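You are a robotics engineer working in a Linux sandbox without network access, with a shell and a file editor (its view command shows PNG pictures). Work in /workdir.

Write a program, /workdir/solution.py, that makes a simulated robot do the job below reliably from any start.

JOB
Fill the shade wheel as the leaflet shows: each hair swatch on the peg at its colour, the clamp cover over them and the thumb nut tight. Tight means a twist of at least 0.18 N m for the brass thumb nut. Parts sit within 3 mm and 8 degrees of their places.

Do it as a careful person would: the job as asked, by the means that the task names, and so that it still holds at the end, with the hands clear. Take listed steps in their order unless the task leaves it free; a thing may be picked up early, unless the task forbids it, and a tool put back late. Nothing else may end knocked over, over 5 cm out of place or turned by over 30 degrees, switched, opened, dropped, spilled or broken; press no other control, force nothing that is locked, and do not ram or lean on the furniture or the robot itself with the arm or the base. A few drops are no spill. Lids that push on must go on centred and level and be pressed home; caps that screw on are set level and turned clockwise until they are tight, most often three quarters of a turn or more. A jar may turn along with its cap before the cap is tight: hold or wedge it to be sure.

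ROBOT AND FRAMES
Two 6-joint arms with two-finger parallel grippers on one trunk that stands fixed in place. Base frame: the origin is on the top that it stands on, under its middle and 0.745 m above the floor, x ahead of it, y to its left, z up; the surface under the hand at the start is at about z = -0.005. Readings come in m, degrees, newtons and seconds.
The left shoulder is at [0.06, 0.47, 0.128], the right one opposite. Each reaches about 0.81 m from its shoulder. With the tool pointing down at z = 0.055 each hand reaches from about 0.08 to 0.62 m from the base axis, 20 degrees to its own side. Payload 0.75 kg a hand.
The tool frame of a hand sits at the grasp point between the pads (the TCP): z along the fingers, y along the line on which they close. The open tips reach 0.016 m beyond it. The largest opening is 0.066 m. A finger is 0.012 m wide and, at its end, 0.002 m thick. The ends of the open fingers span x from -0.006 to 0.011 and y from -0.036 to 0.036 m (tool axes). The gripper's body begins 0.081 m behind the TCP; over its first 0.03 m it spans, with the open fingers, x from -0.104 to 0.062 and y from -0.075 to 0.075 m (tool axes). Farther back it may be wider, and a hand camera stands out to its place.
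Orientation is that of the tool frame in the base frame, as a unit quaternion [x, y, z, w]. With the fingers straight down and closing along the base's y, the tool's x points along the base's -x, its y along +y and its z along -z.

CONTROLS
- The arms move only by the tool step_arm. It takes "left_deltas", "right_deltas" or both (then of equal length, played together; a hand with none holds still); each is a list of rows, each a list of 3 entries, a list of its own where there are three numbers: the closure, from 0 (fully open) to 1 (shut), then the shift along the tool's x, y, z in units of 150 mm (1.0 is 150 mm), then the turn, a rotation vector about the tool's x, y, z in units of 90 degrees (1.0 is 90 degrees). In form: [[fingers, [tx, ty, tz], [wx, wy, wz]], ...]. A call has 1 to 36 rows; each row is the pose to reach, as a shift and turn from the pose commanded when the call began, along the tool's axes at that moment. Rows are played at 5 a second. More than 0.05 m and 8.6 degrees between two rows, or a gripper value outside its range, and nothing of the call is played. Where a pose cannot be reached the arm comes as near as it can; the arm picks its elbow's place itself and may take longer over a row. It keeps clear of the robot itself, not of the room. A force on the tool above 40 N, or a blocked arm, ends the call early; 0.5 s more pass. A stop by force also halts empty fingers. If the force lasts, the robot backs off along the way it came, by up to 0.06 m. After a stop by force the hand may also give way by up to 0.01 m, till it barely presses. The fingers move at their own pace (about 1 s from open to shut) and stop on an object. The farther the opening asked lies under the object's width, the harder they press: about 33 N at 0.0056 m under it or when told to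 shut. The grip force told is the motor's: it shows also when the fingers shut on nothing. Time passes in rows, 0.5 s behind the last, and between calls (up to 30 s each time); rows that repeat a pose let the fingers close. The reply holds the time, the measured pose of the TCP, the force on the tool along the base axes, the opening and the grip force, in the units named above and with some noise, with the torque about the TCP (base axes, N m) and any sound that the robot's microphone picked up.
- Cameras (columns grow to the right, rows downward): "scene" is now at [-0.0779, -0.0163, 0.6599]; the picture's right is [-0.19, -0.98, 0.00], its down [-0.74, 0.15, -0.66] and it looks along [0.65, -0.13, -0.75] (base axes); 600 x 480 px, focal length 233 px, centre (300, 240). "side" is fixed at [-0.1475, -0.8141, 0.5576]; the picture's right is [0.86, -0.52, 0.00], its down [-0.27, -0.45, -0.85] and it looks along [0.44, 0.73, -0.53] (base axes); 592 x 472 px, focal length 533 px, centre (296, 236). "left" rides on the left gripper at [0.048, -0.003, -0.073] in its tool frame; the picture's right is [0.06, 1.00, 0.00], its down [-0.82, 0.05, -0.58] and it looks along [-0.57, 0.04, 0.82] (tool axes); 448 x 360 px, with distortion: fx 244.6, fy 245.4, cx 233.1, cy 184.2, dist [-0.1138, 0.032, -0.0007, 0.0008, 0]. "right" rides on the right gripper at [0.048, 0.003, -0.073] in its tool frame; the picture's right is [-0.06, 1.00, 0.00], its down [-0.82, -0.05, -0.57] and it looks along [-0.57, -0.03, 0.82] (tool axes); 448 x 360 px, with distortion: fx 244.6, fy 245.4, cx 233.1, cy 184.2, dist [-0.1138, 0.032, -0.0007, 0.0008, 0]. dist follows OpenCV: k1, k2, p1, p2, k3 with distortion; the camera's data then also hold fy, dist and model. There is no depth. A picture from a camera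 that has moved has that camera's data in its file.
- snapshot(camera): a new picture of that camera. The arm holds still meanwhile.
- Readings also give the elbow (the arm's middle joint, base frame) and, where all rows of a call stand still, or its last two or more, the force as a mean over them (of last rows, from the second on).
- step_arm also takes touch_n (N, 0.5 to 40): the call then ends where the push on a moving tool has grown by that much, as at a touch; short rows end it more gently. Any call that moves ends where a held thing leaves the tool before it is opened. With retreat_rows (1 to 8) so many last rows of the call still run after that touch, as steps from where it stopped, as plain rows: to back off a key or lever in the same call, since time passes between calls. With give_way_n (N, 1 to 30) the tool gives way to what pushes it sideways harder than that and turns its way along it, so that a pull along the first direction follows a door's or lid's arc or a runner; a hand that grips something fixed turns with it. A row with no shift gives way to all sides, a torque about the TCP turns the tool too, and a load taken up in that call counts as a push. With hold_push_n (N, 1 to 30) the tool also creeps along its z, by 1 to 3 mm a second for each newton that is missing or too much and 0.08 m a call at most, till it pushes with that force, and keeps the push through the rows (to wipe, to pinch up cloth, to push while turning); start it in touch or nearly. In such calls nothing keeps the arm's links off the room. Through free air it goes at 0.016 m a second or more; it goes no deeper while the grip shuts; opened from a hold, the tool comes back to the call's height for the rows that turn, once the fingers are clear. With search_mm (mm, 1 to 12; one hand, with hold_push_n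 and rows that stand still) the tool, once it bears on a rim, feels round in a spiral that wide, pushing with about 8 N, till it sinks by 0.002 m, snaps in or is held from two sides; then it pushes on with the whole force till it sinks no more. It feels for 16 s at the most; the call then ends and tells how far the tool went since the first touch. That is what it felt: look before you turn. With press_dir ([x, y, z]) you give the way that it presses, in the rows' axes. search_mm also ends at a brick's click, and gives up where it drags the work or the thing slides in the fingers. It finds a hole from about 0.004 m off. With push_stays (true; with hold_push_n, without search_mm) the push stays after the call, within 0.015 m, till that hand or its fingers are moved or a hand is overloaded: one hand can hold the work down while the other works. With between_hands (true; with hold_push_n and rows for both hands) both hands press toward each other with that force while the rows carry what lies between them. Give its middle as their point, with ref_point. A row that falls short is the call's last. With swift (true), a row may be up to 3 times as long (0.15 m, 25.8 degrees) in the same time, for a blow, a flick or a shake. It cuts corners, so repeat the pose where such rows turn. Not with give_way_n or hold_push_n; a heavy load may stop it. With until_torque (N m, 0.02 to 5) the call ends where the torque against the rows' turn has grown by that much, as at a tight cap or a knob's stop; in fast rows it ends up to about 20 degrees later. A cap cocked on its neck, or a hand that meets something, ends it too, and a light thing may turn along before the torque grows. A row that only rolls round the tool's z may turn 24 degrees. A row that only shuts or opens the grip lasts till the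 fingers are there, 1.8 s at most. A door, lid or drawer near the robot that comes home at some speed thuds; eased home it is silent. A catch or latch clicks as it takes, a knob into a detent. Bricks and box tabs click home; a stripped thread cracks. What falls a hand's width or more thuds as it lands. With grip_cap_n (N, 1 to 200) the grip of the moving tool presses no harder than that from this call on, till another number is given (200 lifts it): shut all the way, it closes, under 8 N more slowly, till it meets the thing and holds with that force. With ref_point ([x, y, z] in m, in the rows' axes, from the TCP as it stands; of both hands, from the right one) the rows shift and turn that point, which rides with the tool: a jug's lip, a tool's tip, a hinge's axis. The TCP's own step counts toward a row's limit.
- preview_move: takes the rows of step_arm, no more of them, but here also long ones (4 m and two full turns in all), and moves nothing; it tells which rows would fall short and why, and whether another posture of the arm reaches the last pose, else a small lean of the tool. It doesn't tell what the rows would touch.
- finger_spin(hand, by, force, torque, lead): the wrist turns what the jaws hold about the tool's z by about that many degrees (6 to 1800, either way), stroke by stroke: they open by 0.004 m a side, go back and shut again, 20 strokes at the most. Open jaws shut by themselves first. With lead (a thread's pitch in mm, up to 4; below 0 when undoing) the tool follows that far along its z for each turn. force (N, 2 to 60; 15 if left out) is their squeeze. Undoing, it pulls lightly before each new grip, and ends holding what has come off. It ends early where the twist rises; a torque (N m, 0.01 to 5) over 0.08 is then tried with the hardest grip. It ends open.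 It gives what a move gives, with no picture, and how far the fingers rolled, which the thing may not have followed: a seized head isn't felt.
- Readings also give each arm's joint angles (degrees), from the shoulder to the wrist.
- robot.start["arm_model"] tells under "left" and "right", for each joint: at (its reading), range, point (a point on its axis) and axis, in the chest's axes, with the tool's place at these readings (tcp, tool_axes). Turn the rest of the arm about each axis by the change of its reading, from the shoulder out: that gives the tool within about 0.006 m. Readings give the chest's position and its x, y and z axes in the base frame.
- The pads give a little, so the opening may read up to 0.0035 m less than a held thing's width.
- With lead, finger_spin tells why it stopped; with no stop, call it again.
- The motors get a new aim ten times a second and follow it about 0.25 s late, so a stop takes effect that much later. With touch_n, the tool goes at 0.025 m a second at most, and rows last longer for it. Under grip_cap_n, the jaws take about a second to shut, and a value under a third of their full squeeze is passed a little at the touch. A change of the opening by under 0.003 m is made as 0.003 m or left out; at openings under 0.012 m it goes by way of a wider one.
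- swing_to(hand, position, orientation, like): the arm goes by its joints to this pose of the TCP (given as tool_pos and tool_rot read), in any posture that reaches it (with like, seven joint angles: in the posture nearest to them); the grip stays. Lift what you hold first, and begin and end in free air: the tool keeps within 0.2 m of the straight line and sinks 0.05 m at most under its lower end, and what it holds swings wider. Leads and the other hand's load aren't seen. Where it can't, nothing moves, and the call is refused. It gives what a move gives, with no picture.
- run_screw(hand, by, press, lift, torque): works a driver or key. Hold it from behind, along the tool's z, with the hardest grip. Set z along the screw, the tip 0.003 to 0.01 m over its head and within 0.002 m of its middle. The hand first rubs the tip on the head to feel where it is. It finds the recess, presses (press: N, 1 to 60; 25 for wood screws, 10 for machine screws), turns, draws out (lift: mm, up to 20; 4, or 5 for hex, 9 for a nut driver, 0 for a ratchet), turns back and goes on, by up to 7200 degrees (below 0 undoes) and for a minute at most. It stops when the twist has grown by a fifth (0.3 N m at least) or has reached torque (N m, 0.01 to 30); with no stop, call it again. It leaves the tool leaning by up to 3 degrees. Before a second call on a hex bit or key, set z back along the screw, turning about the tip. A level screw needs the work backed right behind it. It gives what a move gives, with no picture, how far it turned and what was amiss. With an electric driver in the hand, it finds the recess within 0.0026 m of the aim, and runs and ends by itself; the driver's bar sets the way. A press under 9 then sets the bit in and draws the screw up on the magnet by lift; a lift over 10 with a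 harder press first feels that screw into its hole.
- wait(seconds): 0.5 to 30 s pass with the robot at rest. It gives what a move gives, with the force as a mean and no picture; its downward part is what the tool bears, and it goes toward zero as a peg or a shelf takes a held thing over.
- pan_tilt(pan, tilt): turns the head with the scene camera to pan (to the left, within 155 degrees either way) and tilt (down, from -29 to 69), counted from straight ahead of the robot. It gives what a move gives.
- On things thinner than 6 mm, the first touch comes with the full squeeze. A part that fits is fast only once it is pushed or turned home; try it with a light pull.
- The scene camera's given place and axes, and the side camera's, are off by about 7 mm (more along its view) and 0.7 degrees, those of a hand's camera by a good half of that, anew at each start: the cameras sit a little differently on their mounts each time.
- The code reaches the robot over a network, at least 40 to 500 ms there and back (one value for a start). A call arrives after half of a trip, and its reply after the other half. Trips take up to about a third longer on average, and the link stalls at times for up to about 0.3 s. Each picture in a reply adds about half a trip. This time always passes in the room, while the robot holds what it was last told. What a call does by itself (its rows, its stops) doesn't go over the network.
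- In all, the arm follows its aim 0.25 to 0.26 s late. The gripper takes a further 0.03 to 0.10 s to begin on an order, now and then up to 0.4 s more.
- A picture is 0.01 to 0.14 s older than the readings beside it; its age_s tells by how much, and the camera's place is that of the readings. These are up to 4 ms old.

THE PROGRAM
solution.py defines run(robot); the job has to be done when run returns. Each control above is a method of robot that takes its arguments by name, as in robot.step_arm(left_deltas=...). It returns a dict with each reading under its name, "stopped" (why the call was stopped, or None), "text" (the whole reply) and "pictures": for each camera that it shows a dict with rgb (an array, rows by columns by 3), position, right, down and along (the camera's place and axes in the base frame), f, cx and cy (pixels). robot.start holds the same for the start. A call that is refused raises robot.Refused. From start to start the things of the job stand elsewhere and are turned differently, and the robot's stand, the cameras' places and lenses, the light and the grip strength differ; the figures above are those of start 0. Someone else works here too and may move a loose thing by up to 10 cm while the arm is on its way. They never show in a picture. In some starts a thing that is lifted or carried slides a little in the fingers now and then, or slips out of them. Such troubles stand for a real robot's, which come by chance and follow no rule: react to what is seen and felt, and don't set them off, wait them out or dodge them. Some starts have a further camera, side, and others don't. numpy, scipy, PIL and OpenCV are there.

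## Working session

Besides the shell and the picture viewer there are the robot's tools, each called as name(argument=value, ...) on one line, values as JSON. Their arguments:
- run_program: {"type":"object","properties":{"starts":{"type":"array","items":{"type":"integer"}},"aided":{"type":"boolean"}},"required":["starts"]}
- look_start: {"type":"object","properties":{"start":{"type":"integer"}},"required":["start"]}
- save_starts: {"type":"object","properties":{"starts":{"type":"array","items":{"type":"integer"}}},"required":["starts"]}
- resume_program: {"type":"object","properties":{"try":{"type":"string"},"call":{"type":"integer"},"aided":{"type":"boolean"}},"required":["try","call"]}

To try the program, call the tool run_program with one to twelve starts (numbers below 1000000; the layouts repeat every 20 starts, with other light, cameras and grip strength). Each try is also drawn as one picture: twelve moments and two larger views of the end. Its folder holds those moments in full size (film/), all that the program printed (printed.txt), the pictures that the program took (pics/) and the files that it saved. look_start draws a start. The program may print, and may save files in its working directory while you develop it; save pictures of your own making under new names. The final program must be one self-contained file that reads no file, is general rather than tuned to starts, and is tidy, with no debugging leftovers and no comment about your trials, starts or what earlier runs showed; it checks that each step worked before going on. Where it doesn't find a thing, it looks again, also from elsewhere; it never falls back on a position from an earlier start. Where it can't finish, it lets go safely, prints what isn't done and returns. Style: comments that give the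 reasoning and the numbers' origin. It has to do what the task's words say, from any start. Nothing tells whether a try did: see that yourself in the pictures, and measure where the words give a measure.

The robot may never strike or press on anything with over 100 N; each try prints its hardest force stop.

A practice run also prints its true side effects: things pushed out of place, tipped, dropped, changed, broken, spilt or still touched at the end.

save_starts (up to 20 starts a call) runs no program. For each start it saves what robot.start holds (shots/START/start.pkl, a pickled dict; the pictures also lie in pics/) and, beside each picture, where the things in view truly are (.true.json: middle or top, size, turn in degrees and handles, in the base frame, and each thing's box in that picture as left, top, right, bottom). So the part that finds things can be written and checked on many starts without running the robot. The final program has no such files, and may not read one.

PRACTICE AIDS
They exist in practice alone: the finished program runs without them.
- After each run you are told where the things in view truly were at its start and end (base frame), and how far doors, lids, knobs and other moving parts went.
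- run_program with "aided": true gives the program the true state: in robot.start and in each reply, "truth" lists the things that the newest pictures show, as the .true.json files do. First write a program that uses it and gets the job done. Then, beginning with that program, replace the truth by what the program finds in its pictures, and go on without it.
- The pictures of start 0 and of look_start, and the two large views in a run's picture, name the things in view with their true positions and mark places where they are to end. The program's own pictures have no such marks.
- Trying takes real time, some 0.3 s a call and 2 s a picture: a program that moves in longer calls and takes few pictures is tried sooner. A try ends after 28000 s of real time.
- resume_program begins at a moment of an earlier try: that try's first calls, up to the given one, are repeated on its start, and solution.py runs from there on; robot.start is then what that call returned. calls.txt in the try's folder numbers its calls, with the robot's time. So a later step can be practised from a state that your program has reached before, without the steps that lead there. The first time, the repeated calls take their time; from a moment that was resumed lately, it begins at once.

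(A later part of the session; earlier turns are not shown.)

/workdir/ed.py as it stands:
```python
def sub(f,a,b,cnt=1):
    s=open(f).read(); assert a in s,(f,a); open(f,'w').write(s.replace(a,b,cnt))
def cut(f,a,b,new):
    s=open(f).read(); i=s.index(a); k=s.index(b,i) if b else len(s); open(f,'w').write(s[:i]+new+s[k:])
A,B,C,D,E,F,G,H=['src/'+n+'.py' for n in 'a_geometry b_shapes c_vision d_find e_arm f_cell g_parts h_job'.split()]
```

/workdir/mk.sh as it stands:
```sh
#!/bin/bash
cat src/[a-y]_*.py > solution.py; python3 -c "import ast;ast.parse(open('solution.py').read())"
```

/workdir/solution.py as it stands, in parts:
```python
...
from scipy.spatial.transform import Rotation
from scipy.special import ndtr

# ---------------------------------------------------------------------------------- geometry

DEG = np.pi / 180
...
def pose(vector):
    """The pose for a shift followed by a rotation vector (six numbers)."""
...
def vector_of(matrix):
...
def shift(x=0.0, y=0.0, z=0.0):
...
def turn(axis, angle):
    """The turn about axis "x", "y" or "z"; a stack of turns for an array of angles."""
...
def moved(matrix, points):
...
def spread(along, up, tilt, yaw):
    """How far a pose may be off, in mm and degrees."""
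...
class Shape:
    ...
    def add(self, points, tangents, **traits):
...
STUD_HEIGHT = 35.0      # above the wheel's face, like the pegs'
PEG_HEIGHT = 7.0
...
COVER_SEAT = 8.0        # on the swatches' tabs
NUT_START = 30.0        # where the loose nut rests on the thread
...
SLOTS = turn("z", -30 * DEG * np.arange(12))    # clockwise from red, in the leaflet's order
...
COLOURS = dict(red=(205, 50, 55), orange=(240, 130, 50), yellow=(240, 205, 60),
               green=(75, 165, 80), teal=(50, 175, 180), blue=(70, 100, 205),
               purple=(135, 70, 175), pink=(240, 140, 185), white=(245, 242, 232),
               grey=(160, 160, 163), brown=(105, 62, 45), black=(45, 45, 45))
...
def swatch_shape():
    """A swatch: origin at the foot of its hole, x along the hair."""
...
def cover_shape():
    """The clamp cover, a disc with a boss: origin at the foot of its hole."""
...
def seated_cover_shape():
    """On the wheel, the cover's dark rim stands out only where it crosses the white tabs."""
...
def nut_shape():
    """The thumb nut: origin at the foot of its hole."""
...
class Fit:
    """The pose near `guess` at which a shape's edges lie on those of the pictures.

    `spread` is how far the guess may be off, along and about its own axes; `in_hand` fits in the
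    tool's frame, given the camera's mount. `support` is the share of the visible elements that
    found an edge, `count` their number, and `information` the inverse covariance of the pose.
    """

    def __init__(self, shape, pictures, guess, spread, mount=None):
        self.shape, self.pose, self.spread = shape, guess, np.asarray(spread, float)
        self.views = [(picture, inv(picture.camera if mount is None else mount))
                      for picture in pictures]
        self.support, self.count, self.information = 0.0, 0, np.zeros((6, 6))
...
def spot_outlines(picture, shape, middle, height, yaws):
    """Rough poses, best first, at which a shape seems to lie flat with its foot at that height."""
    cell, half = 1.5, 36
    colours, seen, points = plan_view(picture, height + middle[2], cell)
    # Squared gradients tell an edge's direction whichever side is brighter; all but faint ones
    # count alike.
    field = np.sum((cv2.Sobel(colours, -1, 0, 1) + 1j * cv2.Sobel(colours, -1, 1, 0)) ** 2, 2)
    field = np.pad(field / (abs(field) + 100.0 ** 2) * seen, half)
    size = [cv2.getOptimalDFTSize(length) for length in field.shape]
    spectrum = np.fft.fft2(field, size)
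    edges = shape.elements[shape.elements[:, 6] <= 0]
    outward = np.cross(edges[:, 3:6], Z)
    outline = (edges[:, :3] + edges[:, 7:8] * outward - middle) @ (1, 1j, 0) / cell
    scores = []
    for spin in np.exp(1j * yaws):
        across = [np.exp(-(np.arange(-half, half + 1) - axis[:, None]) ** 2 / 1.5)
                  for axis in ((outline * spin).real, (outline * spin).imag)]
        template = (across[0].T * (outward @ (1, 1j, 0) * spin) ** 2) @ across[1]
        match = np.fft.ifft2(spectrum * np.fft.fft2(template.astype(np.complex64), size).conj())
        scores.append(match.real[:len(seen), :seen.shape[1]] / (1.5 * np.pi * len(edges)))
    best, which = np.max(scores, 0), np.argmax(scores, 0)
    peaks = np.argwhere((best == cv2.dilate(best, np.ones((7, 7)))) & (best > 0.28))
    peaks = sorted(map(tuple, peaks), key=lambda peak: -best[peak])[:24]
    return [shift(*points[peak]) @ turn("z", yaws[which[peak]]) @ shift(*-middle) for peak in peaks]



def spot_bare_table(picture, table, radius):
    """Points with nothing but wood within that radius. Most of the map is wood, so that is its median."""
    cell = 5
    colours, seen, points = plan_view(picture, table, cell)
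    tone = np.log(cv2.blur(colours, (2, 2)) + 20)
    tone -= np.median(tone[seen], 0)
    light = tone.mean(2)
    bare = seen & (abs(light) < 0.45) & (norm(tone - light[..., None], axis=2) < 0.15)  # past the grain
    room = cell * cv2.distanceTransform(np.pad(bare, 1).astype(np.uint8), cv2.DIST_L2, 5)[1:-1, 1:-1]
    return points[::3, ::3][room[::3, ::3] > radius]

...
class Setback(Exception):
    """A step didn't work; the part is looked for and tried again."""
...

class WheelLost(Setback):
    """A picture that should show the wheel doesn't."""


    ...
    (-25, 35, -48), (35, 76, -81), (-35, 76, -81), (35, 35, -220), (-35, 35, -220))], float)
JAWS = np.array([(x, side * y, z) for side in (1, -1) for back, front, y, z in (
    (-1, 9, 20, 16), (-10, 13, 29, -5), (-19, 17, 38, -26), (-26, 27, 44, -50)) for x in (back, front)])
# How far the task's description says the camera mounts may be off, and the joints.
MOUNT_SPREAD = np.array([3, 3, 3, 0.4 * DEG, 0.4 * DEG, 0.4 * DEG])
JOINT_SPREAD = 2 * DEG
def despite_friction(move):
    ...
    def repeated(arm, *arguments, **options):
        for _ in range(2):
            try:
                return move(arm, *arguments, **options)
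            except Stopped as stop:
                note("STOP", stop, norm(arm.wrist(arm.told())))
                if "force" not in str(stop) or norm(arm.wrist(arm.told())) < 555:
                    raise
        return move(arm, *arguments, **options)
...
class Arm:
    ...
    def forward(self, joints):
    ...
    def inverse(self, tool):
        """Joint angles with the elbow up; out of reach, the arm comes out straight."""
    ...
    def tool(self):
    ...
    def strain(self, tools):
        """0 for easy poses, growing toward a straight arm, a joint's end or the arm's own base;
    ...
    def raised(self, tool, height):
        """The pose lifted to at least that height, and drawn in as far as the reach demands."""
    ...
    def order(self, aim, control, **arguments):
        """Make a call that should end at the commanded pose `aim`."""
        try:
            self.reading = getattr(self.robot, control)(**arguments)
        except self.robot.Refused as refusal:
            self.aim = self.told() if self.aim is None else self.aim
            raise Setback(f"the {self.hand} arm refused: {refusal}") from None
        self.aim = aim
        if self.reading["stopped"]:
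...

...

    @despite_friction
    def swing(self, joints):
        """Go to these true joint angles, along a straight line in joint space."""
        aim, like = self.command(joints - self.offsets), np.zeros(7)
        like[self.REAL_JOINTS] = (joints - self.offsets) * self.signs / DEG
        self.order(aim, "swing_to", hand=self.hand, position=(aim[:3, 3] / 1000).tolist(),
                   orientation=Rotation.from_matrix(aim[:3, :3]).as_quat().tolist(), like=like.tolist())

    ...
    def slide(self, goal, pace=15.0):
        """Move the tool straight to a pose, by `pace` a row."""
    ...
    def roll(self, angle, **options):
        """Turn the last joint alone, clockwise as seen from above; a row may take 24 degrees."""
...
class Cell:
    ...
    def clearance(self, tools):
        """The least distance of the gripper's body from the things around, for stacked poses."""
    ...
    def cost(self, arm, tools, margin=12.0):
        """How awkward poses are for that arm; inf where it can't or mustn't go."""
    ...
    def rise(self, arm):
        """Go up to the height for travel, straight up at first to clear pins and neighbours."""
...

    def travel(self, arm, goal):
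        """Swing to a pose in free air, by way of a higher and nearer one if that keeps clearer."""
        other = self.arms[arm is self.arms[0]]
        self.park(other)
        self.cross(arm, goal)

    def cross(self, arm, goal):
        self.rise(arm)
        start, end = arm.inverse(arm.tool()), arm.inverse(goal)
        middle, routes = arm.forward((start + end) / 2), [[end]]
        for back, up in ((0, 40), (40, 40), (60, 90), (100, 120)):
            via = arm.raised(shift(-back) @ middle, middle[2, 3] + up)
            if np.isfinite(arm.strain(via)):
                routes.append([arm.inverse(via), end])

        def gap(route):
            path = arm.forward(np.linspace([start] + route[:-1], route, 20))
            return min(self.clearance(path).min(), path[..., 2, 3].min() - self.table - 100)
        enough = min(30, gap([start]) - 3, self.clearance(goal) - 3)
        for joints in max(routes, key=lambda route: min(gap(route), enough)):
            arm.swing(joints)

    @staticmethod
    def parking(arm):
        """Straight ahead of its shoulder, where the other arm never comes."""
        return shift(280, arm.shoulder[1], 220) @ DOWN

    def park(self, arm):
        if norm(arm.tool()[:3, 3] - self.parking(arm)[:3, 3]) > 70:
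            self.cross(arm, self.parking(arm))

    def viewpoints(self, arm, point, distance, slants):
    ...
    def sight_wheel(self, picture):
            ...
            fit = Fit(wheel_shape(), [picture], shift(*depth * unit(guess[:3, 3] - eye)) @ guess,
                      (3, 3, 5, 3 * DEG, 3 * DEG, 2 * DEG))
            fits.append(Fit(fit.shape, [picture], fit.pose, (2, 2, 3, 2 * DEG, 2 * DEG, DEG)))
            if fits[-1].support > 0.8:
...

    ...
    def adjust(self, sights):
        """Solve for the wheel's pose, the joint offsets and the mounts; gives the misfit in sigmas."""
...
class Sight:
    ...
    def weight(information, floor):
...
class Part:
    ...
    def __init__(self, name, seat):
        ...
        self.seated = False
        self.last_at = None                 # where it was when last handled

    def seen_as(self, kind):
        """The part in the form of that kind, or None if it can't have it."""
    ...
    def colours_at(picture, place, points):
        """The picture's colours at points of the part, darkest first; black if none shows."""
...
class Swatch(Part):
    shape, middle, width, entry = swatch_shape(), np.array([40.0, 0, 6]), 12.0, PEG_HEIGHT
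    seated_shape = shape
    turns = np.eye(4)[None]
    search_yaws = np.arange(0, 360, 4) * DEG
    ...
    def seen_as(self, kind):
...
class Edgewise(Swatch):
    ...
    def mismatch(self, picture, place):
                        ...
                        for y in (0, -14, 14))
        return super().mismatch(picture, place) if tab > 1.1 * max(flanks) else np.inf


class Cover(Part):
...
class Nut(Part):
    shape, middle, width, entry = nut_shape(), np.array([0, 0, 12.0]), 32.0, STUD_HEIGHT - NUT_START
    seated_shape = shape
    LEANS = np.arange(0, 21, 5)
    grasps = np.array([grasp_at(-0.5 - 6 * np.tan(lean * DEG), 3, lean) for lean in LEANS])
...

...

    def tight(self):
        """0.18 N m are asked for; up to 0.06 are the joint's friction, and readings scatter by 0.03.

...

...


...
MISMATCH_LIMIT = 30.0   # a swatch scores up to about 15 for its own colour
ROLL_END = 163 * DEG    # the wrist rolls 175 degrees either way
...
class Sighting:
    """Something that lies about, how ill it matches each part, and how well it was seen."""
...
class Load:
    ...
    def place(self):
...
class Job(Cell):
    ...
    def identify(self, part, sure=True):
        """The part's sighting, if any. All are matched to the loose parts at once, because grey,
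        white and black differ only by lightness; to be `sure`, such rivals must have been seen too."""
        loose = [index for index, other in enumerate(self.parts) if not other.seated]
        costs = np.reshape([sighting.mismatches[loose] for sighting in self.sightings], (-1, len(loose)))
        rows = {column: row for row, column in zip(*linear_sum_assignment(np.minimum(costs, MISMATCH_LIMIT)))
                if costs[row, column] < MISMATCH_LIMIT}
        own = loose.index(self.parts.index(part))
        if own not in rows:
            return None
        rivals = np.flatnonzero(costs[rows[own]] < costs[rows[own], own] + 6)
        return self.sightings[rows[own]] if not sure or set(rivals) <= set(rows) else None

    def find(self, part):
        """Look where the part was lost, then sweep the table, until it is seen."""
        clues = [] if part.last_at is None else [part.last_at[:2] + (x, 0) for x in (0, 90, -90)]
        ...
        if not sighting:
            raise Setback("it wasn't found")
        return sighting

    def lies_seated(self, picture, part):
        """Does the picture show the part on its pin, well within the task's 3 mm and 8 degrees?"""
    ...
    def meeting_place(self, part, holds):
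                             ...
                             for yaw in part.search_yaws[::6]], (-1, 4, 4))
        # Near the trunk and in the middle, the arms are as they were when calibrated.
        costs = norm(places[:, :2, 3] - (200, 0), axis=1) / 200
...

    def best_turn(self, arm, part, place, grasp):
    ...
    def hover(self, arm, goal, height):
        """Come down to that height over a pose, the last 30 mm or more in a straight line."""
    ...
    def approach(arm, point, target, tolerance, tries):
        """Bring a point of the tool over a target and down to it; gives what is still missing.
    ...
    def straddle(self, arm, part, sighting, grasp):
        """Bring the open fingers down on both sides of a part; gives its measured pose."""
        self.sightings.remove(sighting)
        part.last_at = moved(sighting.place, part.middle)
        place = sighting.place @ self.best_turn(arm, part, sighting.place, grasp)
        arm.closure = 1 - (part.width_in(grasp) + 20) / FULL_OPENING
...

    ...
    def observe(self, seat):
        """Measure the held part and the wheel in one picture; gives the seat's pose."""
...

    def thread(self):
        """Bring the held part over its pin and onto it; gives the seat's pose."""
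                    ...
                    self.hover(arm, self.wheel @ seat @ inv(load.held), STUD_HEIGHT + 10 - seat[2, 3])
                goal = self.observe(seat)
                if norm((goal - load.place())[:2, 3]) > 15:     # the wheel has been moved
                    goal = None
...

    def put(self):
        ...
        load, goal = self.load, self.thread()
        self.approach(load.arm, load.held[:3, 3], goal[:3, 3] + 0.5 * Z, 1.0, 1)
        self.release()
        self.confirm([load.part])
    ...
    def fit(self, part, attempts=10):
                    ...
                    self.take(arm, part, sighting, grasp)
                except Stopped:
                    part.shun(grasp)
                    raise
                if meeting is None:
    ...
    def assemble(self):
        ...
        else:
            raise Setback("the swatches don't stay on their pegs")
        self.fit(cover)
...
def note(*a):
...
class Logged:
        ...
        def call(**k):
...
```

```bash
cd /workdir && python3 - <<'E'
from ed import *
sub(E,'''class WheelLost(Setback):''','''class Refusal(Setback):
    """The robot didn't take a call."""


class WheelLost(Setback):''')
sub(E,'raise Setback(f"the {self.hand} arm refused','raise Refusal(f"the {self.hand} arm refused')
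cut(F,'    def travel(self, arm, goal):','    @staticmethod\n    def parking','''    def travel(self, arm, goal):
        """Go to a pose in free air, with the other arm out of the way."""
        self.park(self.arms[arm is self.arms[0]])
        self.cross(arm, goal)

    def cross(self, arm, goal):
        """Swing there directly or, if that keeps clearer, by a higher and nearer pose, or with the
        wrist rolling first or last."""
        self.rise(arm)
        start, end = arm.inverse(arm.tool()), arm.inverse(goal)
        middle, routes = arm.forward((start + end) / 2), [[end]]
        for back, up in ((0, 40), (40, 40), (60, 90), (100, 120)):
            via = arm.raised(shift(-back) @ middle, middle[2, 3] + up)
            if np.isfinite(arm.strain(via)):
                routes.append([arm.inverse(via), end])
        routes += [[np.r_[start[:5], end[5]], end], [np.r_[end[:5], start[5]], end]]

        def gap(route):
            path = arm.forward(np.linspace([start] + route[:-1], route, 20))
            return min(self.clearance(path).min(), path[..., 2, 3].min() - self.table - 100)

        enough = min(30, gap([start]) - 3, self.clearance(goal) - 3)
        best, *others = sorted(routes, key=lambda route: -min(gap(route), enough))
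        for route in [best] + [other for other in others if gap(other) > 5]:
            with suppress(Refusal):     # the robot may find a way too near its own body
                for joints in route:
                    arm.swing(joints)
                return
        raise Setback(f"the {arm.hand} arm found no way there")

''')
sub(H,'''        self.sightings.remove(sighting)
        part.last_at = moved(sighting.place, part.middle)
''','')
sub(H,'''            raise Setback("it wasn't found")
''','''            raise Setback("it wasn't found")
        self.sightings.remove(sighting)     # it serves for one attempt
        part.last_at = moved(sighting.place, part.middle)
''')
sub(H,'"""Look where the part was lost, then','"""Look where the part last was, then')
sub(G,'# where it was when last handled','# where it was last found or let go')
sub(H,"the swatches don't stay on their pegs","not all swatches are on their pegs")
sub(H,'''            except Stopped as stop:
                note("STOP roll", stop)
''','''            except Stopped:
                note("STOP roll")
''')
sub(C,'''along and about its own axes; `in_hand` fits in the
    tool's frame, given the camera's mount.''','''along and about its own axes. Given the camera's
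    `mount`, the pose is in the tool's frame.''')
sub(D,'for peak in peaks]\n\n\n\n','for peak in peaks]\n\n\n')
E
cat > fin.sh <<'E'
#!/bin/bash
cat src/[a-h]_*.py | grep -vE '^\s*(note|show|save_state)\(|robot = Logged\(robot\)' > solution.py
python3 -c "import solution"
E
chmod +x fin.sh; ./fin.sh; wc solution.py; awk 'length>100' solution.py | wc -l; awk 'length>105{print NR": "$0}' solution.py
python3 - <<'E'
import ast,re,builtins
s=open('/workdir/solution.py').read();t=ast.parse(s)
defs=set()
for n in ast.walk(t):
    if isinstance(n,(ast.FunctionDef,ast.ClassDef)): defs.add(n.name)
    elif isinstance(n,ast.Name) and isinstance(n.ctx,ast.Store): defs.add(n.id)
    elif isinstance(n,ast.Attribute) and isinstance(n.ctx,ast.Store): defs.add(n.attr)
    elif isinstance(n,ast.arg): defs.add(n.arg)
    elif isinstance(n,ast.alias): defs.add(n.asname or n.name)
    elif isinstance(n,ast.ExceptHandler) and n.name: defs.add(n.name)
used={n.id for n in ast.walk(t) if isinstance(n,ast.Name) and isinstance(n.ctx,ast.Load)}
attrs={n.attr for n in ast.walk(t) if isinstance(n,ast.Attribute) and isinstance(n.ctx,ast.Load)}
print('unused',defs-used-attrs);print('undefined',used-defs-set(dir(builtins)))
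print([m.start() for m in re.finditer(r'\n\n\n\n',s)], re.findall(r'[^\n]\n\n# ---+ .*',s))
E
```

```text
 1631  9965 80351 solution.py
36
512:     """Points with nothing but wood within that radius. Most of the map is wood, so that is its median."""
694:         steps[:1] = np.linspace(0, steps[0], int(norm(steps[0][:3]) / 48) + 2)[1:]    # 50 mm a row at most
921:                 if self.adjust(sights) > (3 if len(greys) == 6 else 6):     # it settles as sights are added
1088:         tab, *flanks = (np.median(self.colours_at(picture, place, [(x, y, 12) for x in range(0, 30, 3)]).min(1))
1263:         rows = {column: row for row, column in zip(*linear_sum_assignment(np.minimum(costs, MISMATCH_LIMIT)))
1447:         miss = self.approach(arm, moved(load.held, part.middle), moved(place, part.middle) - 0.5 * Z, 4, 1)
1451:         self.sightings.append(Sighting(type(part), place, np.where(np.equal(self.parts, part), 0, np.inf)))
1475:                     miss = self.approach(arm, load.held[:3, 3], goal[:3, 3] + (part.entry - 3.5) * Z, 1.0, 2)
1564:                 arm.roll(min(step, ROLL_END - start), **dict(until_torque=0.15) if step > 20 * DEG else {})
1621:         print("Not done: " + "; ".join(undone) if undone else "Done: the wheel is filled and clamped tight.")
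unused {'_', 'run', '_grasp'}
undefined set()
[] ['r\n\n# ---------------------------------------------------------------------------------- geometry', ']\n\n# ---------------------------------------------------------------------------------- the arms']
```

```bash
cd /workdir && for f in src/[a-h]_*.py; do awk -v f=${f:4:1} 'length>100 && !/note\(/{print f":"NR":"$0}' $f; done
```

```text
a:85:    """The same for a held part: the fingers fix it sideways, but it may slide and tip between them."""
c:149:        prior, drift, step = np.diag(self.spread ** -2), vector_of(inv(guess) @ self.pose), np.zeros(6)
d:86:    """Points with nothing but wood within that radius. Most of the map is wood, so that is its median."""
d:92:    bare = seen & (abs(light) < 0.45) & (norm(tone - light[..., None], axis=2) < 0.15)  # past the grain
d:93:    room = cell * cv2.distanceTransform(np.pad(bare, 1).astype(np.uint8), cv2.DIST_L2, 5)[1:-1, 1:-1]
e:28:    (-1, 9, 20, 16), (-10, 13, 29, -5), (-19, 17, 38, -26), (-26, 27, 44, -50)) for x in (back, front)])
e:174:        steps[:1] = np.linspace(0, steps[0], int(norm(steps[0][:3]) / 48) + 2)[1:]    # 50 mm a row at most
e:185:                   orientation=Rotation.from_matrix(aim[:3, :3]).as_quat().tolist(), like=like.tolist())
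e:193:        path = self.inverse(np.array([start @ pose(part) for part in np.linspace(0, step, count + 1)]))
f:152:            if worked and norm((self.wheel - before)[:3, 3]) < 7:   # two of the head camera's pixels
f:171:                if self.adjust(sights) > (3 if len(greys) == 6 else 6):     # it settles as sights are added
f:189:        """Solve for the wheel's pose, the joint offsets and the mounts; gives the misfit in sigmas."""
f:211:    FLOOR = np.array([0.2, 0.2, 0.2, 0.07 * DEG, 0.07 * DEG, 0.07 * DEG])   # the arm model's own error
f:216:        stripe = moved(wheel.pose @ SLOTS[list(COLOURS).index("grey")], np.outer(range(60, 85, 3), X))
f:223:        self.finger_weight = self.weight(fingers.information, 3 * self.FLOOR) * (fingers.support > 0.7)
g:75:        return self.edgewise if kind is Edgewise and self.last_at is not None else super().seen_as(kind)
g:104:        tab, *flanks = (np.median(self.colours_at(picture, place, [(x, y, 12) for x in range(0, 30, 3)]).min(1))
g:110:    shape, middle, width, entry = cover_shape(), np.array([0, 0, 3.0]), 31.0, STUD_HEIGHT - COVER_SEAT
g:134:        """0.18 N m are asked for; up to 0.06 are the joint's friction, and readings scatter by 0.03.
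h:6:# The tool on the stud's axis, its fingertips 4.5 mm above the cover: that suits the nut all the way.
h:54:        self.parts += [Cover("clamp cover", shift(z=COVER_SEAT)), Nut("thumb nut", shift(z=NUT_START))]
h:68:        """The wheel's pose as this picture shows it behind a part, with this posture's own error."""
h:136:        white and black differ only by lightness; to be `sure`, such rivals must have been seen too."""
h:138:        costs = np.reshape([sighting.mismatches[loose] for sighting in self.sightings], (-1, len(loose)))
h:139:        rows = {column: row for row, column in zip(*linear_sum_assignment(np.minimum(costs, MISMATCH_LIMIT)))
h:202:        return np.where(under_rim, np.inf, np.maximum(self.cost(arm, tools, 8), self.cost(arm, above)))
h:233:        places = np.reshape([shift(*point) @ turn("z", yaw) @ shift(-part.middle[0]) for point in points
h:331:        miss = self.approach(arm, moved(load.held, part.middle), moved(place, part.middle) - 0.5 * Z, 4, 1)
h:335:        self.sightings.append(Sighting(type(part), place, np.where(np.equal(self.parts, part), 0, np.inf)))
h:349:                    seat = part.seat @ self.best_turn(arm, part, self.wheel @ part.seat, inv(load.held))
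h:350:                    self.hover(arm, self.wheel @ seat @ inv(load.held), STUD_HEIGHT + 10 - seat[2, 3])
h:357:                miss = self.approach(arm, load.held[:3, 3], goal[:3, 3] + (part.entry + 2.5) * Z, 0.6, 5)
h:359:                    miss = self.approach(arm, load.held[:3, 3], goal[:3, 3] + (part.entry - 3.5) * Z, 1.0, 2)
h:381:        """Free the hands after a setback; a part that is still held goes back where it came from."""
h:450:                arm.roll(min(step, ROLL_END - start), **dict(until_torque=0.15) if step > 20 * DEG else {})
h:514:        print("Not done: " + "; ".join(undone) if undone else "Done: the wheel is filled and clamped tight.")
```

```bash
cd /workdir && cp -r src src_bak && python3 - <<'E'
from ed import *
sub(A,'"""The same for a held part: the fingers fix it sideways, but it may slide and tip between them."""','"""The same for a held part: the fingers fix it sideways, but it may slide and tip in them."""')
sub(A,'import ndtr\n\n','import ndtr\n\n\n')
sub(C,'''        prior, drift, step = np.diag(self.spread ** -2), vector_of(inv(guess) @ self.pose), np.zeros(6)
''','''        prior, drift = np.diag(self.spread ** -2), vector_of(inv(guess) @ self.pose)
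        step = np.zeros(6)
''')
sub(D,'"""Points with nothing but wood within that radius. Most of the map is wood, so that is its median."""','"""Points with nothing but wood within that radius."""')
sub(D,'    tone -= np.median(tone[seen], 0)\n','    tone -= np.median(tone[seen], 0)    # most of the map is wood\n')
cut(D,'    bare = seen & (abs(light)','    return points[::3','''    # The limits take in the wood's grain and soft shadows.
    bare = seen & (abs(light) < 0.45) & (norm(tone - light[..., None], axis=2) < 0.15)
    bare = np.pad(bare, 1).astype(np.uint8)
    room = cell * cv2.distanceTransform(bare, cv2.DIST_L2, 5)[1:-1, 1:-1]
''')
s=open(E).read();open(E,'w').write('\n'+s)
cut(E,'JAWS = np.array','# How far the task','''JAWS = np.array([(x, side * y, z) for back, front, y, z in (
    (-1, 9, 20, 16), (-10, 13, 29, -5), (-19, 17, 38, -26), (-26, 27, 44, -50))
    for x in (back, front) for side in (1, -1)])
''')
sub(E,'''        steps[:1] = np.linspace(0, steps[0], int(norm(steps[0][:3]) / 48) + 2)[1:]    # 50 mm a row at most
''','''        # The way to the first is split, as a row may take 50 mm at most.
        steps[:1] = np.linspace(0, steps[0], int(norm(steps[0][:3]) / 48) + 2)[1:]
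''')
cut(E,'        self.order(aim, "swing_to"','\n    @despite_friction\n    def slide','''        self.order(aim, "swing_to", hand=self.hand, like=like.tolist(),
                   position=(aim[:3, 3] / 1000).tolist(),
                   orientation=Rotation.from_matrix(aim[:3, :3]).as_quat().tolist())
''')
sub(E,'np.array([start @ pose(part) for part in np.linspace(0, step, count + 1)])','start @ [pose(part) for part in np.linspace(0, step, count + 1)]')
sub(F,"< 7:   # two of the head camera's pixels","< 7:   # 2 px of the head camera")
sub(F,'''                if self.adjust(sights) > (3 if len(greys) == 6 else 6):     # it settles as sights are added
''','''                # The misfit settles as sights are added.
                if self.adjust(sights) > (3 if len(greys) == 6 else 6):
''')
sub(F,'''"""Solve for the wheel's pose, the joint offsets and the mounts; gives the misfit in sigmas."""''','''"""Solve for the wheel's pose, joint offsets and mounts; gives the misfit in sigmas."""''')
sub(F,'np.array([0.2, 0.2, 0.2, 0.07 * DEG, 0.07 * DEG, 0.07 * DEG])   #','spread(0.2, 0.2, 0.07, 0.07)    #')
sub(E,'np.array([3, 3, 3, 0.4 * DEG, 0.4 * DEG, 0.4 * DEG])','spread(3, 3, 0.4, 0.4)')
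sub(F,'(3, 3, 5, 3 * DEG, 3 * DEG, 2 * DEG))','spread(3, 5, 3, 2))')
sub(F,'(2, 2, 3, 2 * DEG, 2 * DEG, DEG))','spread(2, 3, 2, 1))')
sub(F,'''        stripe = moved(wheel.pose @ SLOTS[list(COLOURS).index("grey")], np.outer(range(60, 85, 3), X))
''','''        slot = wheel.pose @ SLOTS[list(COLOURS).index("grey")]
        stripe = moved(slot, np.outer(range(60, 85, 3), X))
''')
sub(F,'''        self.finger_weight = self.weight(fingers.information, 3 * self.FLOOR) * (fingers.support > 0.7)
''','''        self.finger_weight = self.weight(fingers.information, 3 * self.FLOOR)
        self.finger_weight *= fingers.support > 0.7
''')
sub(G,'''        return self.edgewise if kind is Edgewise and self.last_at is not None else super().seen_as(kind)
''','''        handled = self.last_at is not None      # only then can it have fallen
        return self.edgewise if kind is Edgewise and handled else super().seen_as(kind)
''')
cut(G,'        tab, *flanks = (','        return super().mismatch','''        lines = ([(x, y, 12) for x in range(0, 30, 3)] for y in (0, -14, 14))
        tab, *flanks = (np.median(self.colours_at(picture, place, line).min(1)) for line in lines)
''')
sub(G,'''    shape, middle, width, entry = cover_shape(), np.array([0, 0, 3.0]), 31.0, STUD_HEIGHT - COVER_SEAT
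    seated_shape = seated_cover_shape()
''','''    shape, seated_shape = cover_shape(), seated_cover_shape()
    middle, width, entry = np.array([0, 0, 3.0]), 31.0, STUD_HEIGHT - COVER_SEAT
''')
sub(G,'''    shape, middle, width, entry = swatch_shape(), np.array([40.0, 0, 6]), 12.0, PEG_HEIGHT
    seated_shape = shape
''','''    shape = seated_shape = swatch_shape()
    middle, width, entry = np.array([40.0, 0, 6]), 12.0, PEG_HEIGHT
''')
sub(G,'''    shape, middle, width, entry = nut_shape(), np.array([0, 0, 12.0]), 32.0, STUD_HEIGHT - NUT_START
    seated_shape = shape
''','''    shape = seated_shape = nut_shape()
    middle, width, entry = np.array([0, 0, 12.0]), 32.0, STUD_HEIGHT - NUT_START
''')
sub(G,"up to 0.06 are the joint's friction, and readings scatter by 0.03.","up to 0.06 are the joint's friction and 0.03 are noise.")
sub(H,"# The tool on the stud's axis, its fingertips 4.5 mm above the cover: that suits the nut all the way.","# The tool on the stud's axis, its tips 4.5 mm above the cover: that suits the nut all the way.")
sub(H,'''        self.parts += [Cover("clamp cover", shift(z=COVER_SEAT)), Nut("thumb nut", shift(z=NUT_START))]
''','''        self.parts += [Cover("clamp cover", shift(z=COVER_SEAT)),
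                       Nut("thumb nut", shift(z=NUT_START))]
''')
sub(H,"with this posture's own error","with this posture's error")
cut(H,'''        """The part's sighting, if any.''','        own = loose.index','''        """The part's sighting, if any.

        All are matched to the loose parts at once, because grey, white and black differ only by
        lightness; to be `sure`, such rivals must have been seen too.
        """
        loose = [index for index, other in enumerate(self.parts) if not other.seated]
        costs = np.reshape([seen.mismatches[loose] for seen in self.sightings], (-1, len(loose)))
        pairs = zip(*linear_sum_assignment(np.minimum(costs, MISMATCH_LIMIT)))
        rows = {column: row for row, column in pairs if costs[row, column] < MISMATCH_LIMIT}
''')
sub(H,'''        return np.where(under_rim, np.inf, np.maximum(self.cost(arm, tools, 8), self.cost(arm, above)))
''','''        costs = np.maximum(self.cost(arm, tools, 8), self.cost(arm, above))
        return np.where(under_rim, np.inf, costs)
''')
cut(H,'        places = np.reshape([shift(*point)','        # Near the trunk','''        places = np.reshape([shift(*point) @ turn("z", yaw) @ shift(-part.middle[0])
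                             for point in points for yaw in part.search_yaws[::6]], (-1, 4, 4))
''')
sub(H,'''        miss = self.approach(arm, moved(load.held, part.middle), moved(place, part.middle) - 0.5 * Z, 4, 1)
        if miss[2] < -8:
''','''        target = moved(place, part.middle) - 0.5 * Z
        if self.approach(arm, moved(load.held, part.middle), target, 4, 1)[2] < -8:
''')
sub(H,'''        self.sightings.append(Sighting(type(part), place, np.where(np.equal(self.parts, part), 0, np.inf)))
''','''        mismatches = np.array([0 if other is part else np.inf for other in self.parts])
        self.sightings.append(Sighting(type(part), place, mismatches))
''')
cut(H,'    def thread(self):','''                    goal = self.observe(seat)
                    off =''','''    def lower(self, goal, height, tolerance, tries):
        """Bring the held part's hole to that height over its seat; gives how far aside it is."""
        hole, target = self.load.held[:3, 3], goal[:3, 3] + height * Z
        return norm(self.approach(self.load.arm, hole, target, tolerance, tries)[:2])

    def thread(self):
        """Bring the held part over its pin and onto it; gives the seat's pose."""
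        load, arm, part = self.load, self.load.arm, self.load.part
        seat = goal = None
        for _ in range(7):
            try:
                if goal is None:
                    grasp = inv(load.held)
                    seat = part.seat @ self.best_turn(arm, part, self.wheel @ part.seat, grasp)
                    self.hover(arm, self.wheel @ seat @ grasp, STUD_HEIGHT + 10 - seat[2, 3])
                goal = self.observe(seat)
                if norm((goal - load.place())[:2, 3]) > 15:     # the wheel has been moved
                    goal = None
                    continue
                arm.slide(shift(z=part.entry + 8) @ goal @ inv(load.held))
                goal = self.observe(seat)
                # The chamfers of pin and hole take up the last 1.2 mm.
                if self.lower(goal, part.entry + 2.5, tolerance=0.6, tries=5) < 1.2:
                    self.lower(goal, part.entry - 3.5, tolerance=1.0, tries=2)
''')
sub(H,'''        self.approach(load.arm, load.held[:3, 3], goal[:3, 3] + 0.5 * Z, 1.0, 1)
''','''        self.lower(goal, 0.5, tolerance=1.0, tries=1)
''')
sub(H,"a part that is still held goes back where it came from.","a part still held goes back where it came from.")
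sub(H,'''            try:
                arm.roll(min(step, ROLL_END - start), **dict(until_torque=0.15) if step > 20 * DEG else {})
''','''            guard = dict(until_torque=0.15) if step > 20 * DEG else {}
            try:
                arm.roll(min(step, ROLL_END - start), **guard)
''')
sub(H,'"Done: the wheel is filled and clamped tight."','"Done: the wheel is filled, tight."')
sub(H,'''        print("Not done: " + "; ".join(undone) if undone else "Done: the wheel is filled, tight.")
''','''        if undone:
            print("Not done: " + "; ".join(undone))
        else:
            print("Done: the wheel is filled and clamped tight.")
''')
E
./fin.sh; awk 'length>100{print NR": "$0}' solution.py; python3 - <<'E'
import re;s=open('/workdir/solution.py').read()
print(re.findall(r'\n\n\n\n',s), re.findall(r'[^\n]\n\n# ---+ .*',s))
E
cat > chk.py <<'E'
"""chk.py RUN... : checks the true end state, if the run folder holds it"""
import sys,os
for r in sys.argv[1:]: print(r,os.listdir(r))
E
python3 chk.py runs/026_start39 | cut -c1-300; ./mk.sh
```

```text
[] []
runs/026_start39 ['state484.pkl', 'state382.pkl', 'film', 'state433.pkl', 'calls.txt', 'solution.py', 'state143.pkl', 'state258.pkl', 'state58.pkl', 'state515.pkl', 'state286.pkl', 'state213.pkl', 'notes.txt', 'state409.pkl', 'printed.txt', 'state168.pkl', 'state332.pkl', 'pics', 'log.pkl', 'state32
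```

run_program(starts=[41,42,43,44,45,46])

```text
start 41: the program ran to its end; ended at 681 s after 578 calls; force stops 0; side effects: none; picture: runs/034_start41/film.png
truly, at the start (base frame, m): shade wheel stand middle [0.352, -0.015, 0.039], turned 104.0 degrees; red hair swatch middle [0.276, -0.224, 0.017], turned -11.0 degrees; orange hair swatch middle [0.248, -0.372, 0.017], turned -11.0 degrees; yellow hair swatch middle [0.319, 0.262, 0.017], turned -6.0 degrees; green hair swatch middle [0.238, -0.421, 0.017], turned -11.0 degrees; teal hair swatch middle [0.335, 0.411, 0.017], turned -6.0 degrees; blue hair swatch middle [0.308, 0.162, 0.017], turned -6.0 degrees; purple hair swatch middle [0.266, -0.273, 0.017], turned -11.0 degrees; pink hair swatch middle [0.324, 0.311, 0.017], turned -6.0 degrees; white hair swatch middle [0.285, -0.175, 0.017], turned -11.0 degrees; grey hair swatch middle [0.257, -0.322, 0.017], turned -11.0 degrees; brown hair swatch middle [0.33, 0.361, 0.017], turned -6.0 degrees; black hair swatch middle [0.313, 0.212, 0.017], turned -6.0 degrees; clamp cover middle [0.419, 0.183, 0.014], turned -6.0 degrees; brass thumb nut middle [0.38, -0.24, 0.014], turned -65.0 degrees; cream parts board middle [0.374, 0.281, 0.006], turned -96.0 degrees
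truly, at the end (base frame, m): shade wheel stand middle [0.351, -0.014, 0.039], turned 96.0 degrees; red hair swatch middle [0.274, -0.022, 0.048], turned -174.0 degrees; orange hair swatch middle [0.281, 0.018, 0.048], turned 156.0 degrees; yellow hair swatch middle [0.306, 0.049, 0.048], turned 126.0 degrees; green hair swatch middle [0.342, 0.063, 0.048], turned 96.0 degrees; teal hair swatch middle [0.382, 0.057, 0.048], turned 66.0 degrees; blue hair swatch middle [0.412, 0.032, 0.048], turned 36.0 degrees; purple hair swatch middle [0.427, -0.005, 0.048], turned 6.0 degrees; pink hair swatch middle [0.421, -0.044, 0.048], turned -23.0 degrees; white hair swatch middle [0.396, -0.076, 0.048], turned -53.0 degrees; grey hair swatch middle [0.358, -0.09, 0.048], turned -84.0 degrees; brown hair swatch middle [0.32, -0.084, 0.048], turned -114.0 degrees; black hair swatch middle [0.288, -0.059, 0.048], turned -144.0 degrees; clamp cover middle [0.351, -0.013, 0.059], turned 75.0 degrees; brass thumb nut middle [0.351, -0.014, 0.075], turned 118.0 degrees; green parts board middle [0.314, -0.308, 0.006], turned -101.0 degrees
Done: the wheel is filled and clamped tight.

start 42: the program ran to its end; ended at 751 s after 548 calls; force stops 0; side effects: none; picture: runs/034_start42/film.png
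truly, at the start (base frame, m): shade wheel stand middle [0.261, -0.065, 0.031], turned 67.0 degrees; red hair swatch middle [0.258, -0.277, 0.009], turned -2.0 degrees; orange hair swatch middle [0.254, -0.427, 0.009], turned -2.0 degrees; yellow hair swatch middle [0.302, 0.23, 0.009], turned -11.0 degrees; green hair swatch middle [0.252, -0.476, 0.009], turned -2.0 degrees; teal hair swatch middle [0.331, 0.377, 0.009], turned -11.0 degrees; blue hair swatch middle [0.283, 0.132, 0.009], turned -11.0 degrees; purple hair swatch middle [0.257, -0.327, 0.009], turned -2.0 degrees; pink hair swatch middle [0.312, 0.279, 0.009], turned -11.0 degrees; white hair swatch middle [0.26, -0.227, 0.009], turned -2.0 degrees; grey hair swatch middle [0.255, -0.377, 0.009], turned -2.0 degrees; brown hair swatch middle [0.322, 0.328, 0.009], turned -11.0 degrees; black hair swatch middle [0.293, 0.181, 0.009], turned -11.0 degrees; clamp cover middle [0.413, 0.173, 0.006], turned -101.0 degrees; brass thumb nut middle [0.392, -0.3, 0.006], turned -117.0 degrees; cream parts board middle [0.359, 0.244, -0.002], turned -101.0 degrees
truly, at the end (base frame, m): shade wheel stand middle [0.263, -0.07, 0.031], turned 61.0 degrees; red hair swatch middle [0.196, -0.032, 0.04], turned 151.0 degrees; orange hair swatch middle [0.224, -0.003, 0.04], turned 121.0 degrees; yellow hair swatch middle [0.262, 0.008, 0.04], turned 91.0 degrees; green hair swatch middle [0.301, -0.003, 0.04], turned 61.0 degrees; teal hair swatch middle [0.33, -0.029, 0.04], turned 31.0 degrees; blue hair swatch middle [0.34, -0.069, 0.04], turned 1.0 degrees; purple hair swatch middle [0.33, -0.107, 0.04], turned -29.0 degrees; pink hair swatch middle [0.303, -0.136, 0.04], turned -59.0 degrees; white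 hair swatch middle [0.265, -0.146, 0.04], turned -89.0 degrees; grey hair swatch middle [0.227, -0.137, 0.04], turned -119.0 degrees; brown hair swatch middle [0.198, -0.109, 0.04], turned -149.0 degrees; black hair swatch middle [0.186, -0.071, 0.04], turned -179.0 degrees; clamp cover middle [0.263, -0.07, 0.052], turned 174.0 degrees; brass thumb nut middle [0.263, -0.07, 0.068], turned -110.0 degrees; green parts board middle [0.309, -0.353, -0.002], turned -92.0 degrees
Done: the wheel is filled and clamped tight.

start 43: the program ran to its end; ended at 793 s after 551 calls; force stops 0; side effects: none; picture: runs/034_start43/film.png
truly, at the start (base frame, m): shade wheel stand middle [0.309, -0.119, 0.035], turned -176.0 degrees; red hair swatch middle [0.261, -0.309, 0.013], turned -5.0 degrees; orange hair swatch middle [0.248, -0.458, 0.013], turned -5.0 degrees; yellow hair swatch middle [0.302, 0.217, 0.013], turned -13.0 degrees; green hair swatch middle [0.244, -0.508, 0.013], turned -5.0 degrees; teal hair swatch middle [0.334, 0.364, 0.013], turned -13.0 degrees; blue hair swatch middle [0.28, 0.12, 0.013], turned -13.0 degrees; purple hair swatch middle [0.256, -0.358, 0.013], turned -5.0 degrees; pink hair swatch middle [0.312, 0.266, 0.013], turned -13.0 degrees; white hair swatch middle [0.265, -0.259, 0.013], turned -5.0 degrees; grey hair swatch middle [0.252, -0.408, 0.013], turned -5.0 degrees; brown hair swatch middle [0.323, 0.315, 0.013], turned -13.0 degrees; black hair swatch middle [0.291, 0.169, 0.013], turned -13.0 degrees; clamp cover middle [0.415, 0.119, 0.01], turned -126.0 degrees; brass thumb nut middle [0.397, -0.292, 0.01], turned 34.0 degrees; cream parts board middle [0.359, 0.23, 0.002], turned -103.0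 degrees
truly, at the end (base frame, m): shade wheel stand middle [0.308, -0.121, 0.035], turned -179.0 degrees; red hair swatch middle [0.309, -0.198, 0.044], turned -89.0 degrees; orange hair swatch middle [0.27, -0.188, 0.044], turned -121.0 degrees; yellow hair swatch middle [0.242, -0.16, 0.044], turned -149.0 degrees; green hair swatch middle [0.232, -0.122, 0.044], turned -179.0 degrees; teal hair swatch middle [0.241, -0.084, 0.044], turned 151.0 degrees; blue hair swatch middle [0.269, -0.055, 0.044], turned 121.0 degrees; purple hair swatch middle [0.308, -0.044, 0.044], turned 91.0 degrees; pink hair swatch middle [0.347, -0.055, 0.044], turned 59.0 degrees; white hair swatch middle [0.374, -0.082, 0.044], turned 31.0 degrees; grey hair swatch middle [0.386, -0.12, 0.044], turned 1.0 degrees; brown hair swatch middle [0.376, -0.159, 0.044], turned -29.0 degrees; black hair swatch middle [0.348, -0.188, 0.044], turned -59.0 degrees; clamp cover middle [0.308, -0.122, 0.056], turned -80.0 degrees; brass thumb nut middle [0.308, -0.121, 0.072], turned 4.0 degrees; green parts board middle [0.307, -0.388, 0.002], turned -95.0 degrees
Done: the wheel is filled and clamped tight.

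start 44: the program ran to its end; ended at 794 s after 541 calls; force stops 0; side effects: none; picture: runs/034_start44/film.png
truly, at the start (base frame, m): shade wheel stand middle [0.292, -0.049, 0.036], turned 165.0 degrees; red hair swatch middle [0.286, -0.264, 0.014], turned 7.0 degrees; orange hair swatch middle [0.303, -0.413, 0.014], turned 7.0 degrees; yellow hair swatch middle [0.226, 0.214, 0.014], turned 9.0 degrees; green hair swatch middle [0.309, -0.463, 0.014], turned 7.0 degrees; teal hair swatch middle [0.203, 0.362, 0.014], turned 9.0 degrees; blue hair swatch middle [0.242, 0.115, 0.014], turned 9.0 degrees; purple hair swatch middle [0.292, -0.314, 0.014], turned 7.0 degrees; pink hair swatch middle [0.219, 0.264, 0.014], turned 9.0 degrees; white hair swatch middle [0.28, -0.214, 0.014], turned 7.0 degrees; grey hair swatch middle [0.298, -0.363, 0.014], turned 7.0 degrees; brown hair swatch middle [0.211, 0.313, 0.014], turned 9.0 degrees; black hair swatch middle [0.234, 0.165, 0.014], turned 9.0 degrees; clamp cover middle [0.349, 0.198, 0.011], turned -81.0 degrees; brass thumb nut middle [0.379, -0.228, 0.011], turned 18.0 degrees; cream parts board middle [0.275, 0.247, 0.004], turned -81.0 degrees
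truly, at the end (base frame, m): shade wheel stand middle [0.292, -0.057, 0.036], turned 158.0 degrees; red hair swatch middle [0.262, -0.128, 0.045], turned -113.0 degrees; orange hair swatch middle [0.231, -0.104, 0.045], turned -142.0 degrees; yellow hair swatch middle [0.216, -0.066, 0.045], turned -172.0 degrees; green hair swatch middle [0.22, -0.027, 0.045], turned 157.0 degrees; teal hair swatch middle [0.245, 0.005, 0.045], turned 128.0 degrees; blue hair swatch middle [0.282, 0.02, 0.045], turned 98.0 degrees; purple hair swatch middle [0.321, 0.015, 0.045], turned 68.0 degrees; pink hair swatch middle [0.353, -0.01, 0.045], turned 38.0 degrees; white hair swatch middle [0.368, -0.047, 0.045], turned 7.0 degrees; grey hair swatch middle [0.363, -0.087, 0.045], turned -23.0 degrees; brown hair swatch middle [0.338, -0.118, 0.045], turned -53.0 degrees; black hair swatch middle [0.301, -0.133, 0.045], turned -83.0 degrees; clamp cover middle [0.291, -0.057, 0.057], turned 47.0 degrees; brass thumb nut middle [0.292, -0.057, 0.073], turned 23.0 degrees; green parts board middle [0.347, -0.332, 0.004], turned -83.0 degrees
Done: the wheel is filled and clamped tight.

start 45: the program ran to its end; ended at 753 s after 563 calls; force stops 0; side effects: none; picture: runs/034_start45/film.png
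truly, at the start (base frame, m): shade wheel stand middle [0.353, -0.014, 0.038], turned -8.0 degrees; red hair swatch middle [0.306, -0.26, 0.016], turned 12.0 degrees; orange hair swatch middle [0.337, -0.407, 0.016], turned 12.0 degrees; yellow hair swatch middle [0.247, 0.242, 0.016], turned 5.0 degrees; green hair swatch middle [0.348, -0.456, 0.016], turned 12.0 degrees; teal hair swatch middle [0.233, 0.391, 0.016], turned 5.0 degrees; blue hair swatch middle [0.257, 0.143, 0.016], turned 5.0 degrees; purple hair swatch middle [0.316, -0.309, 0.016], turned 12.0 degrees; pink hair swatch middle [0.242, 0.292, 0.016], turned 5.0 degrees; white hair swatch middle [0.295, -0.211, 0.016], turned 12.0 degrees; grey hair swatch middle [0.327, -0.358, 0.016], turned 12.0 degrees; brown hair swatch middle [0.238, 0.342, 0.016], turned 5.0 degrees; black hair swatch middle [0.252, 0.192, 0.016], turned 5.0 degrees; clamp cover middle [0.369, 0.196, 0.013], turned -164.0 degrees; brass thumb nut middle [0.418, -0.208, 0.013], turned -133.0 degrees; cream parts board middle [0.297, 0.272, 0.005], turned -85.0 degrees
truly, at the end (base frame, m): shade wheel stand middle [0.353, -0.022, 0.038], turned -15.0 degrees; red hair swatch middle [0.372, 0.053, 0.047], turned 76.0 degrees; orange hair swatch middle [0.407, 0.033, 0.047], turned 45.0 degrees; yellow hair swatch middle [0.427, -0.001, 0.047], turned 15.0 degrees; green hair swatch middle [0.427, -0.042, 0.047], turned -15.0 degrees; teal hair swatch middle [0.407, -0.076, 0.047], turned -45.0 degrees; blue hair swatch middle [0.373, -0.096, 0.047], turned -75.0 degrees; purple hair swatch middle [0.332, -0.096, 0.047], turned -105.0 degrees; pink hair swatch middle [0.299, -0.076, 0.047], turned -135.0 degrees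; white hair swatch middle [0.279, -0.042, 0.047], turned -165.0 degrees; grey hair swatch middle [0.278, -0.002, 0.047], turned 165.0 degrees; brown hair swatch middle [0.298, 0.032, 0.047], turned 135.0 degrees; black hair swatch middle [0.332, 0.053, 0.047], turned 106.0 degrees; clamp cover middle [0.353, -0.022, 0.059], turned 180.0 degrees; brass thumb nut middle [0.353, -0.022, 0.075], turned 82.0 degrees; green parts board middle [0.373, -0.323, 0.005], turned -78.0 degrees
Done: the wheel is filled and clamped tight.

start 46: the program ran to its end; ended at 603 s after 507 calls; force stops 0; side effects: none; picture: runs/034_start46/film.png
truly, at the start (base frame, m): shade wheel stand middle [0.26, 0.042, 0.035], turned -82.0 degrees; red hair swatch middle [0.21, -0.174, 0.013], turned -6.0 degrees; orange hair swatch middle [0.196, -0.324, 0.013], turned -6.0 degrees; yellow hair swatch middle [0.276, 0.339, 0.013], turned -13.0 degrees; green hair swatch middle [0.191, -0.374, 0.013], turned -6.0 degrees; teal hair swatch middle [0.309, 0.486, 0.013], turned -13.0 degrees; blue hair swatch middle [0.254, 0.242, 0.013], turned -13.0 degrees; purple hair swatch middle [0.206, -0.224, 0.013], turned -6.0 degrees; pink hair swatch middle [0.287, 0.388, 0.013], turned -13.0 degrees; white hair swatch middle [0.215, -0.125, 0.013], turned -6.0 degrees; grey hair swatch middle [0.201, -0.274, 0.013], turned -6.0 degrees; brown hair swatch middle [0.298, 0.437, 0.013], turned -13.0 degrees; black hair swatch middle [0.265, 0.29, 0.013], turned -13.0 degrees; clamp cover middle [0.384, 0.261, 0.01], turned 13.0 degrees; brass thumb nut middle [0.332, -0.231, 0.01], turned 75.0 degrees; green parts board middle [0.256, -0.254, 0.003], turned -96.0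 degrees
truly, at the end (base frame, m): shade wheel stand middle [0.257, 0.044, 0.035], turned -85.0 degrees; red hair swatch middle [0.333, 0.049, 0.044], turned 4.0 degrees; orange hair swatch middle [0.326, 0.011, 0.044], turned -26.0 degrees; yellow hair swatch middle [0.3, -0.02, 0.044], turned -55.0 degrees; green hair swatch middle [0.263, -0.033, 0.044], turned -85.0 degrees; teal hair swatch middle [0.224, -0.026, 0.044], turned -116.0 degrees; blue hair swatch middle [0.194, 0.0, 0.044], turned -146.0 degrees; purple hair swatch middle [0.18, 0.038, 0.044], turned -176.0 degrees; pink hair swatch middle [0.187, 0.076, 0.044], turned 154.0 degrees; white hair swatch middle [0.213, 0.106, 0.044], turned 124.0 degrees; grey hair swatch middle [0.251, 0.121, 0.044], turned 94.0 degrees; brown hair swatch middle [0.289, 0.113, 0.044], turned 65.0 degrees; black hair swatch middle [0.32, 0.087, 0.044], turned 34.0 degrees; clamp cover middle [0.257, 0.043, 0.056], turned -14.0 degrees; brass thumb nut middle [0.257, 0.044, 0.072], turned -150.0 degrees; cream parts board middle [0.333, 0.352, 0.003], turned -103.0 degrees
Done: the wheel is filled and clamped tight.
```

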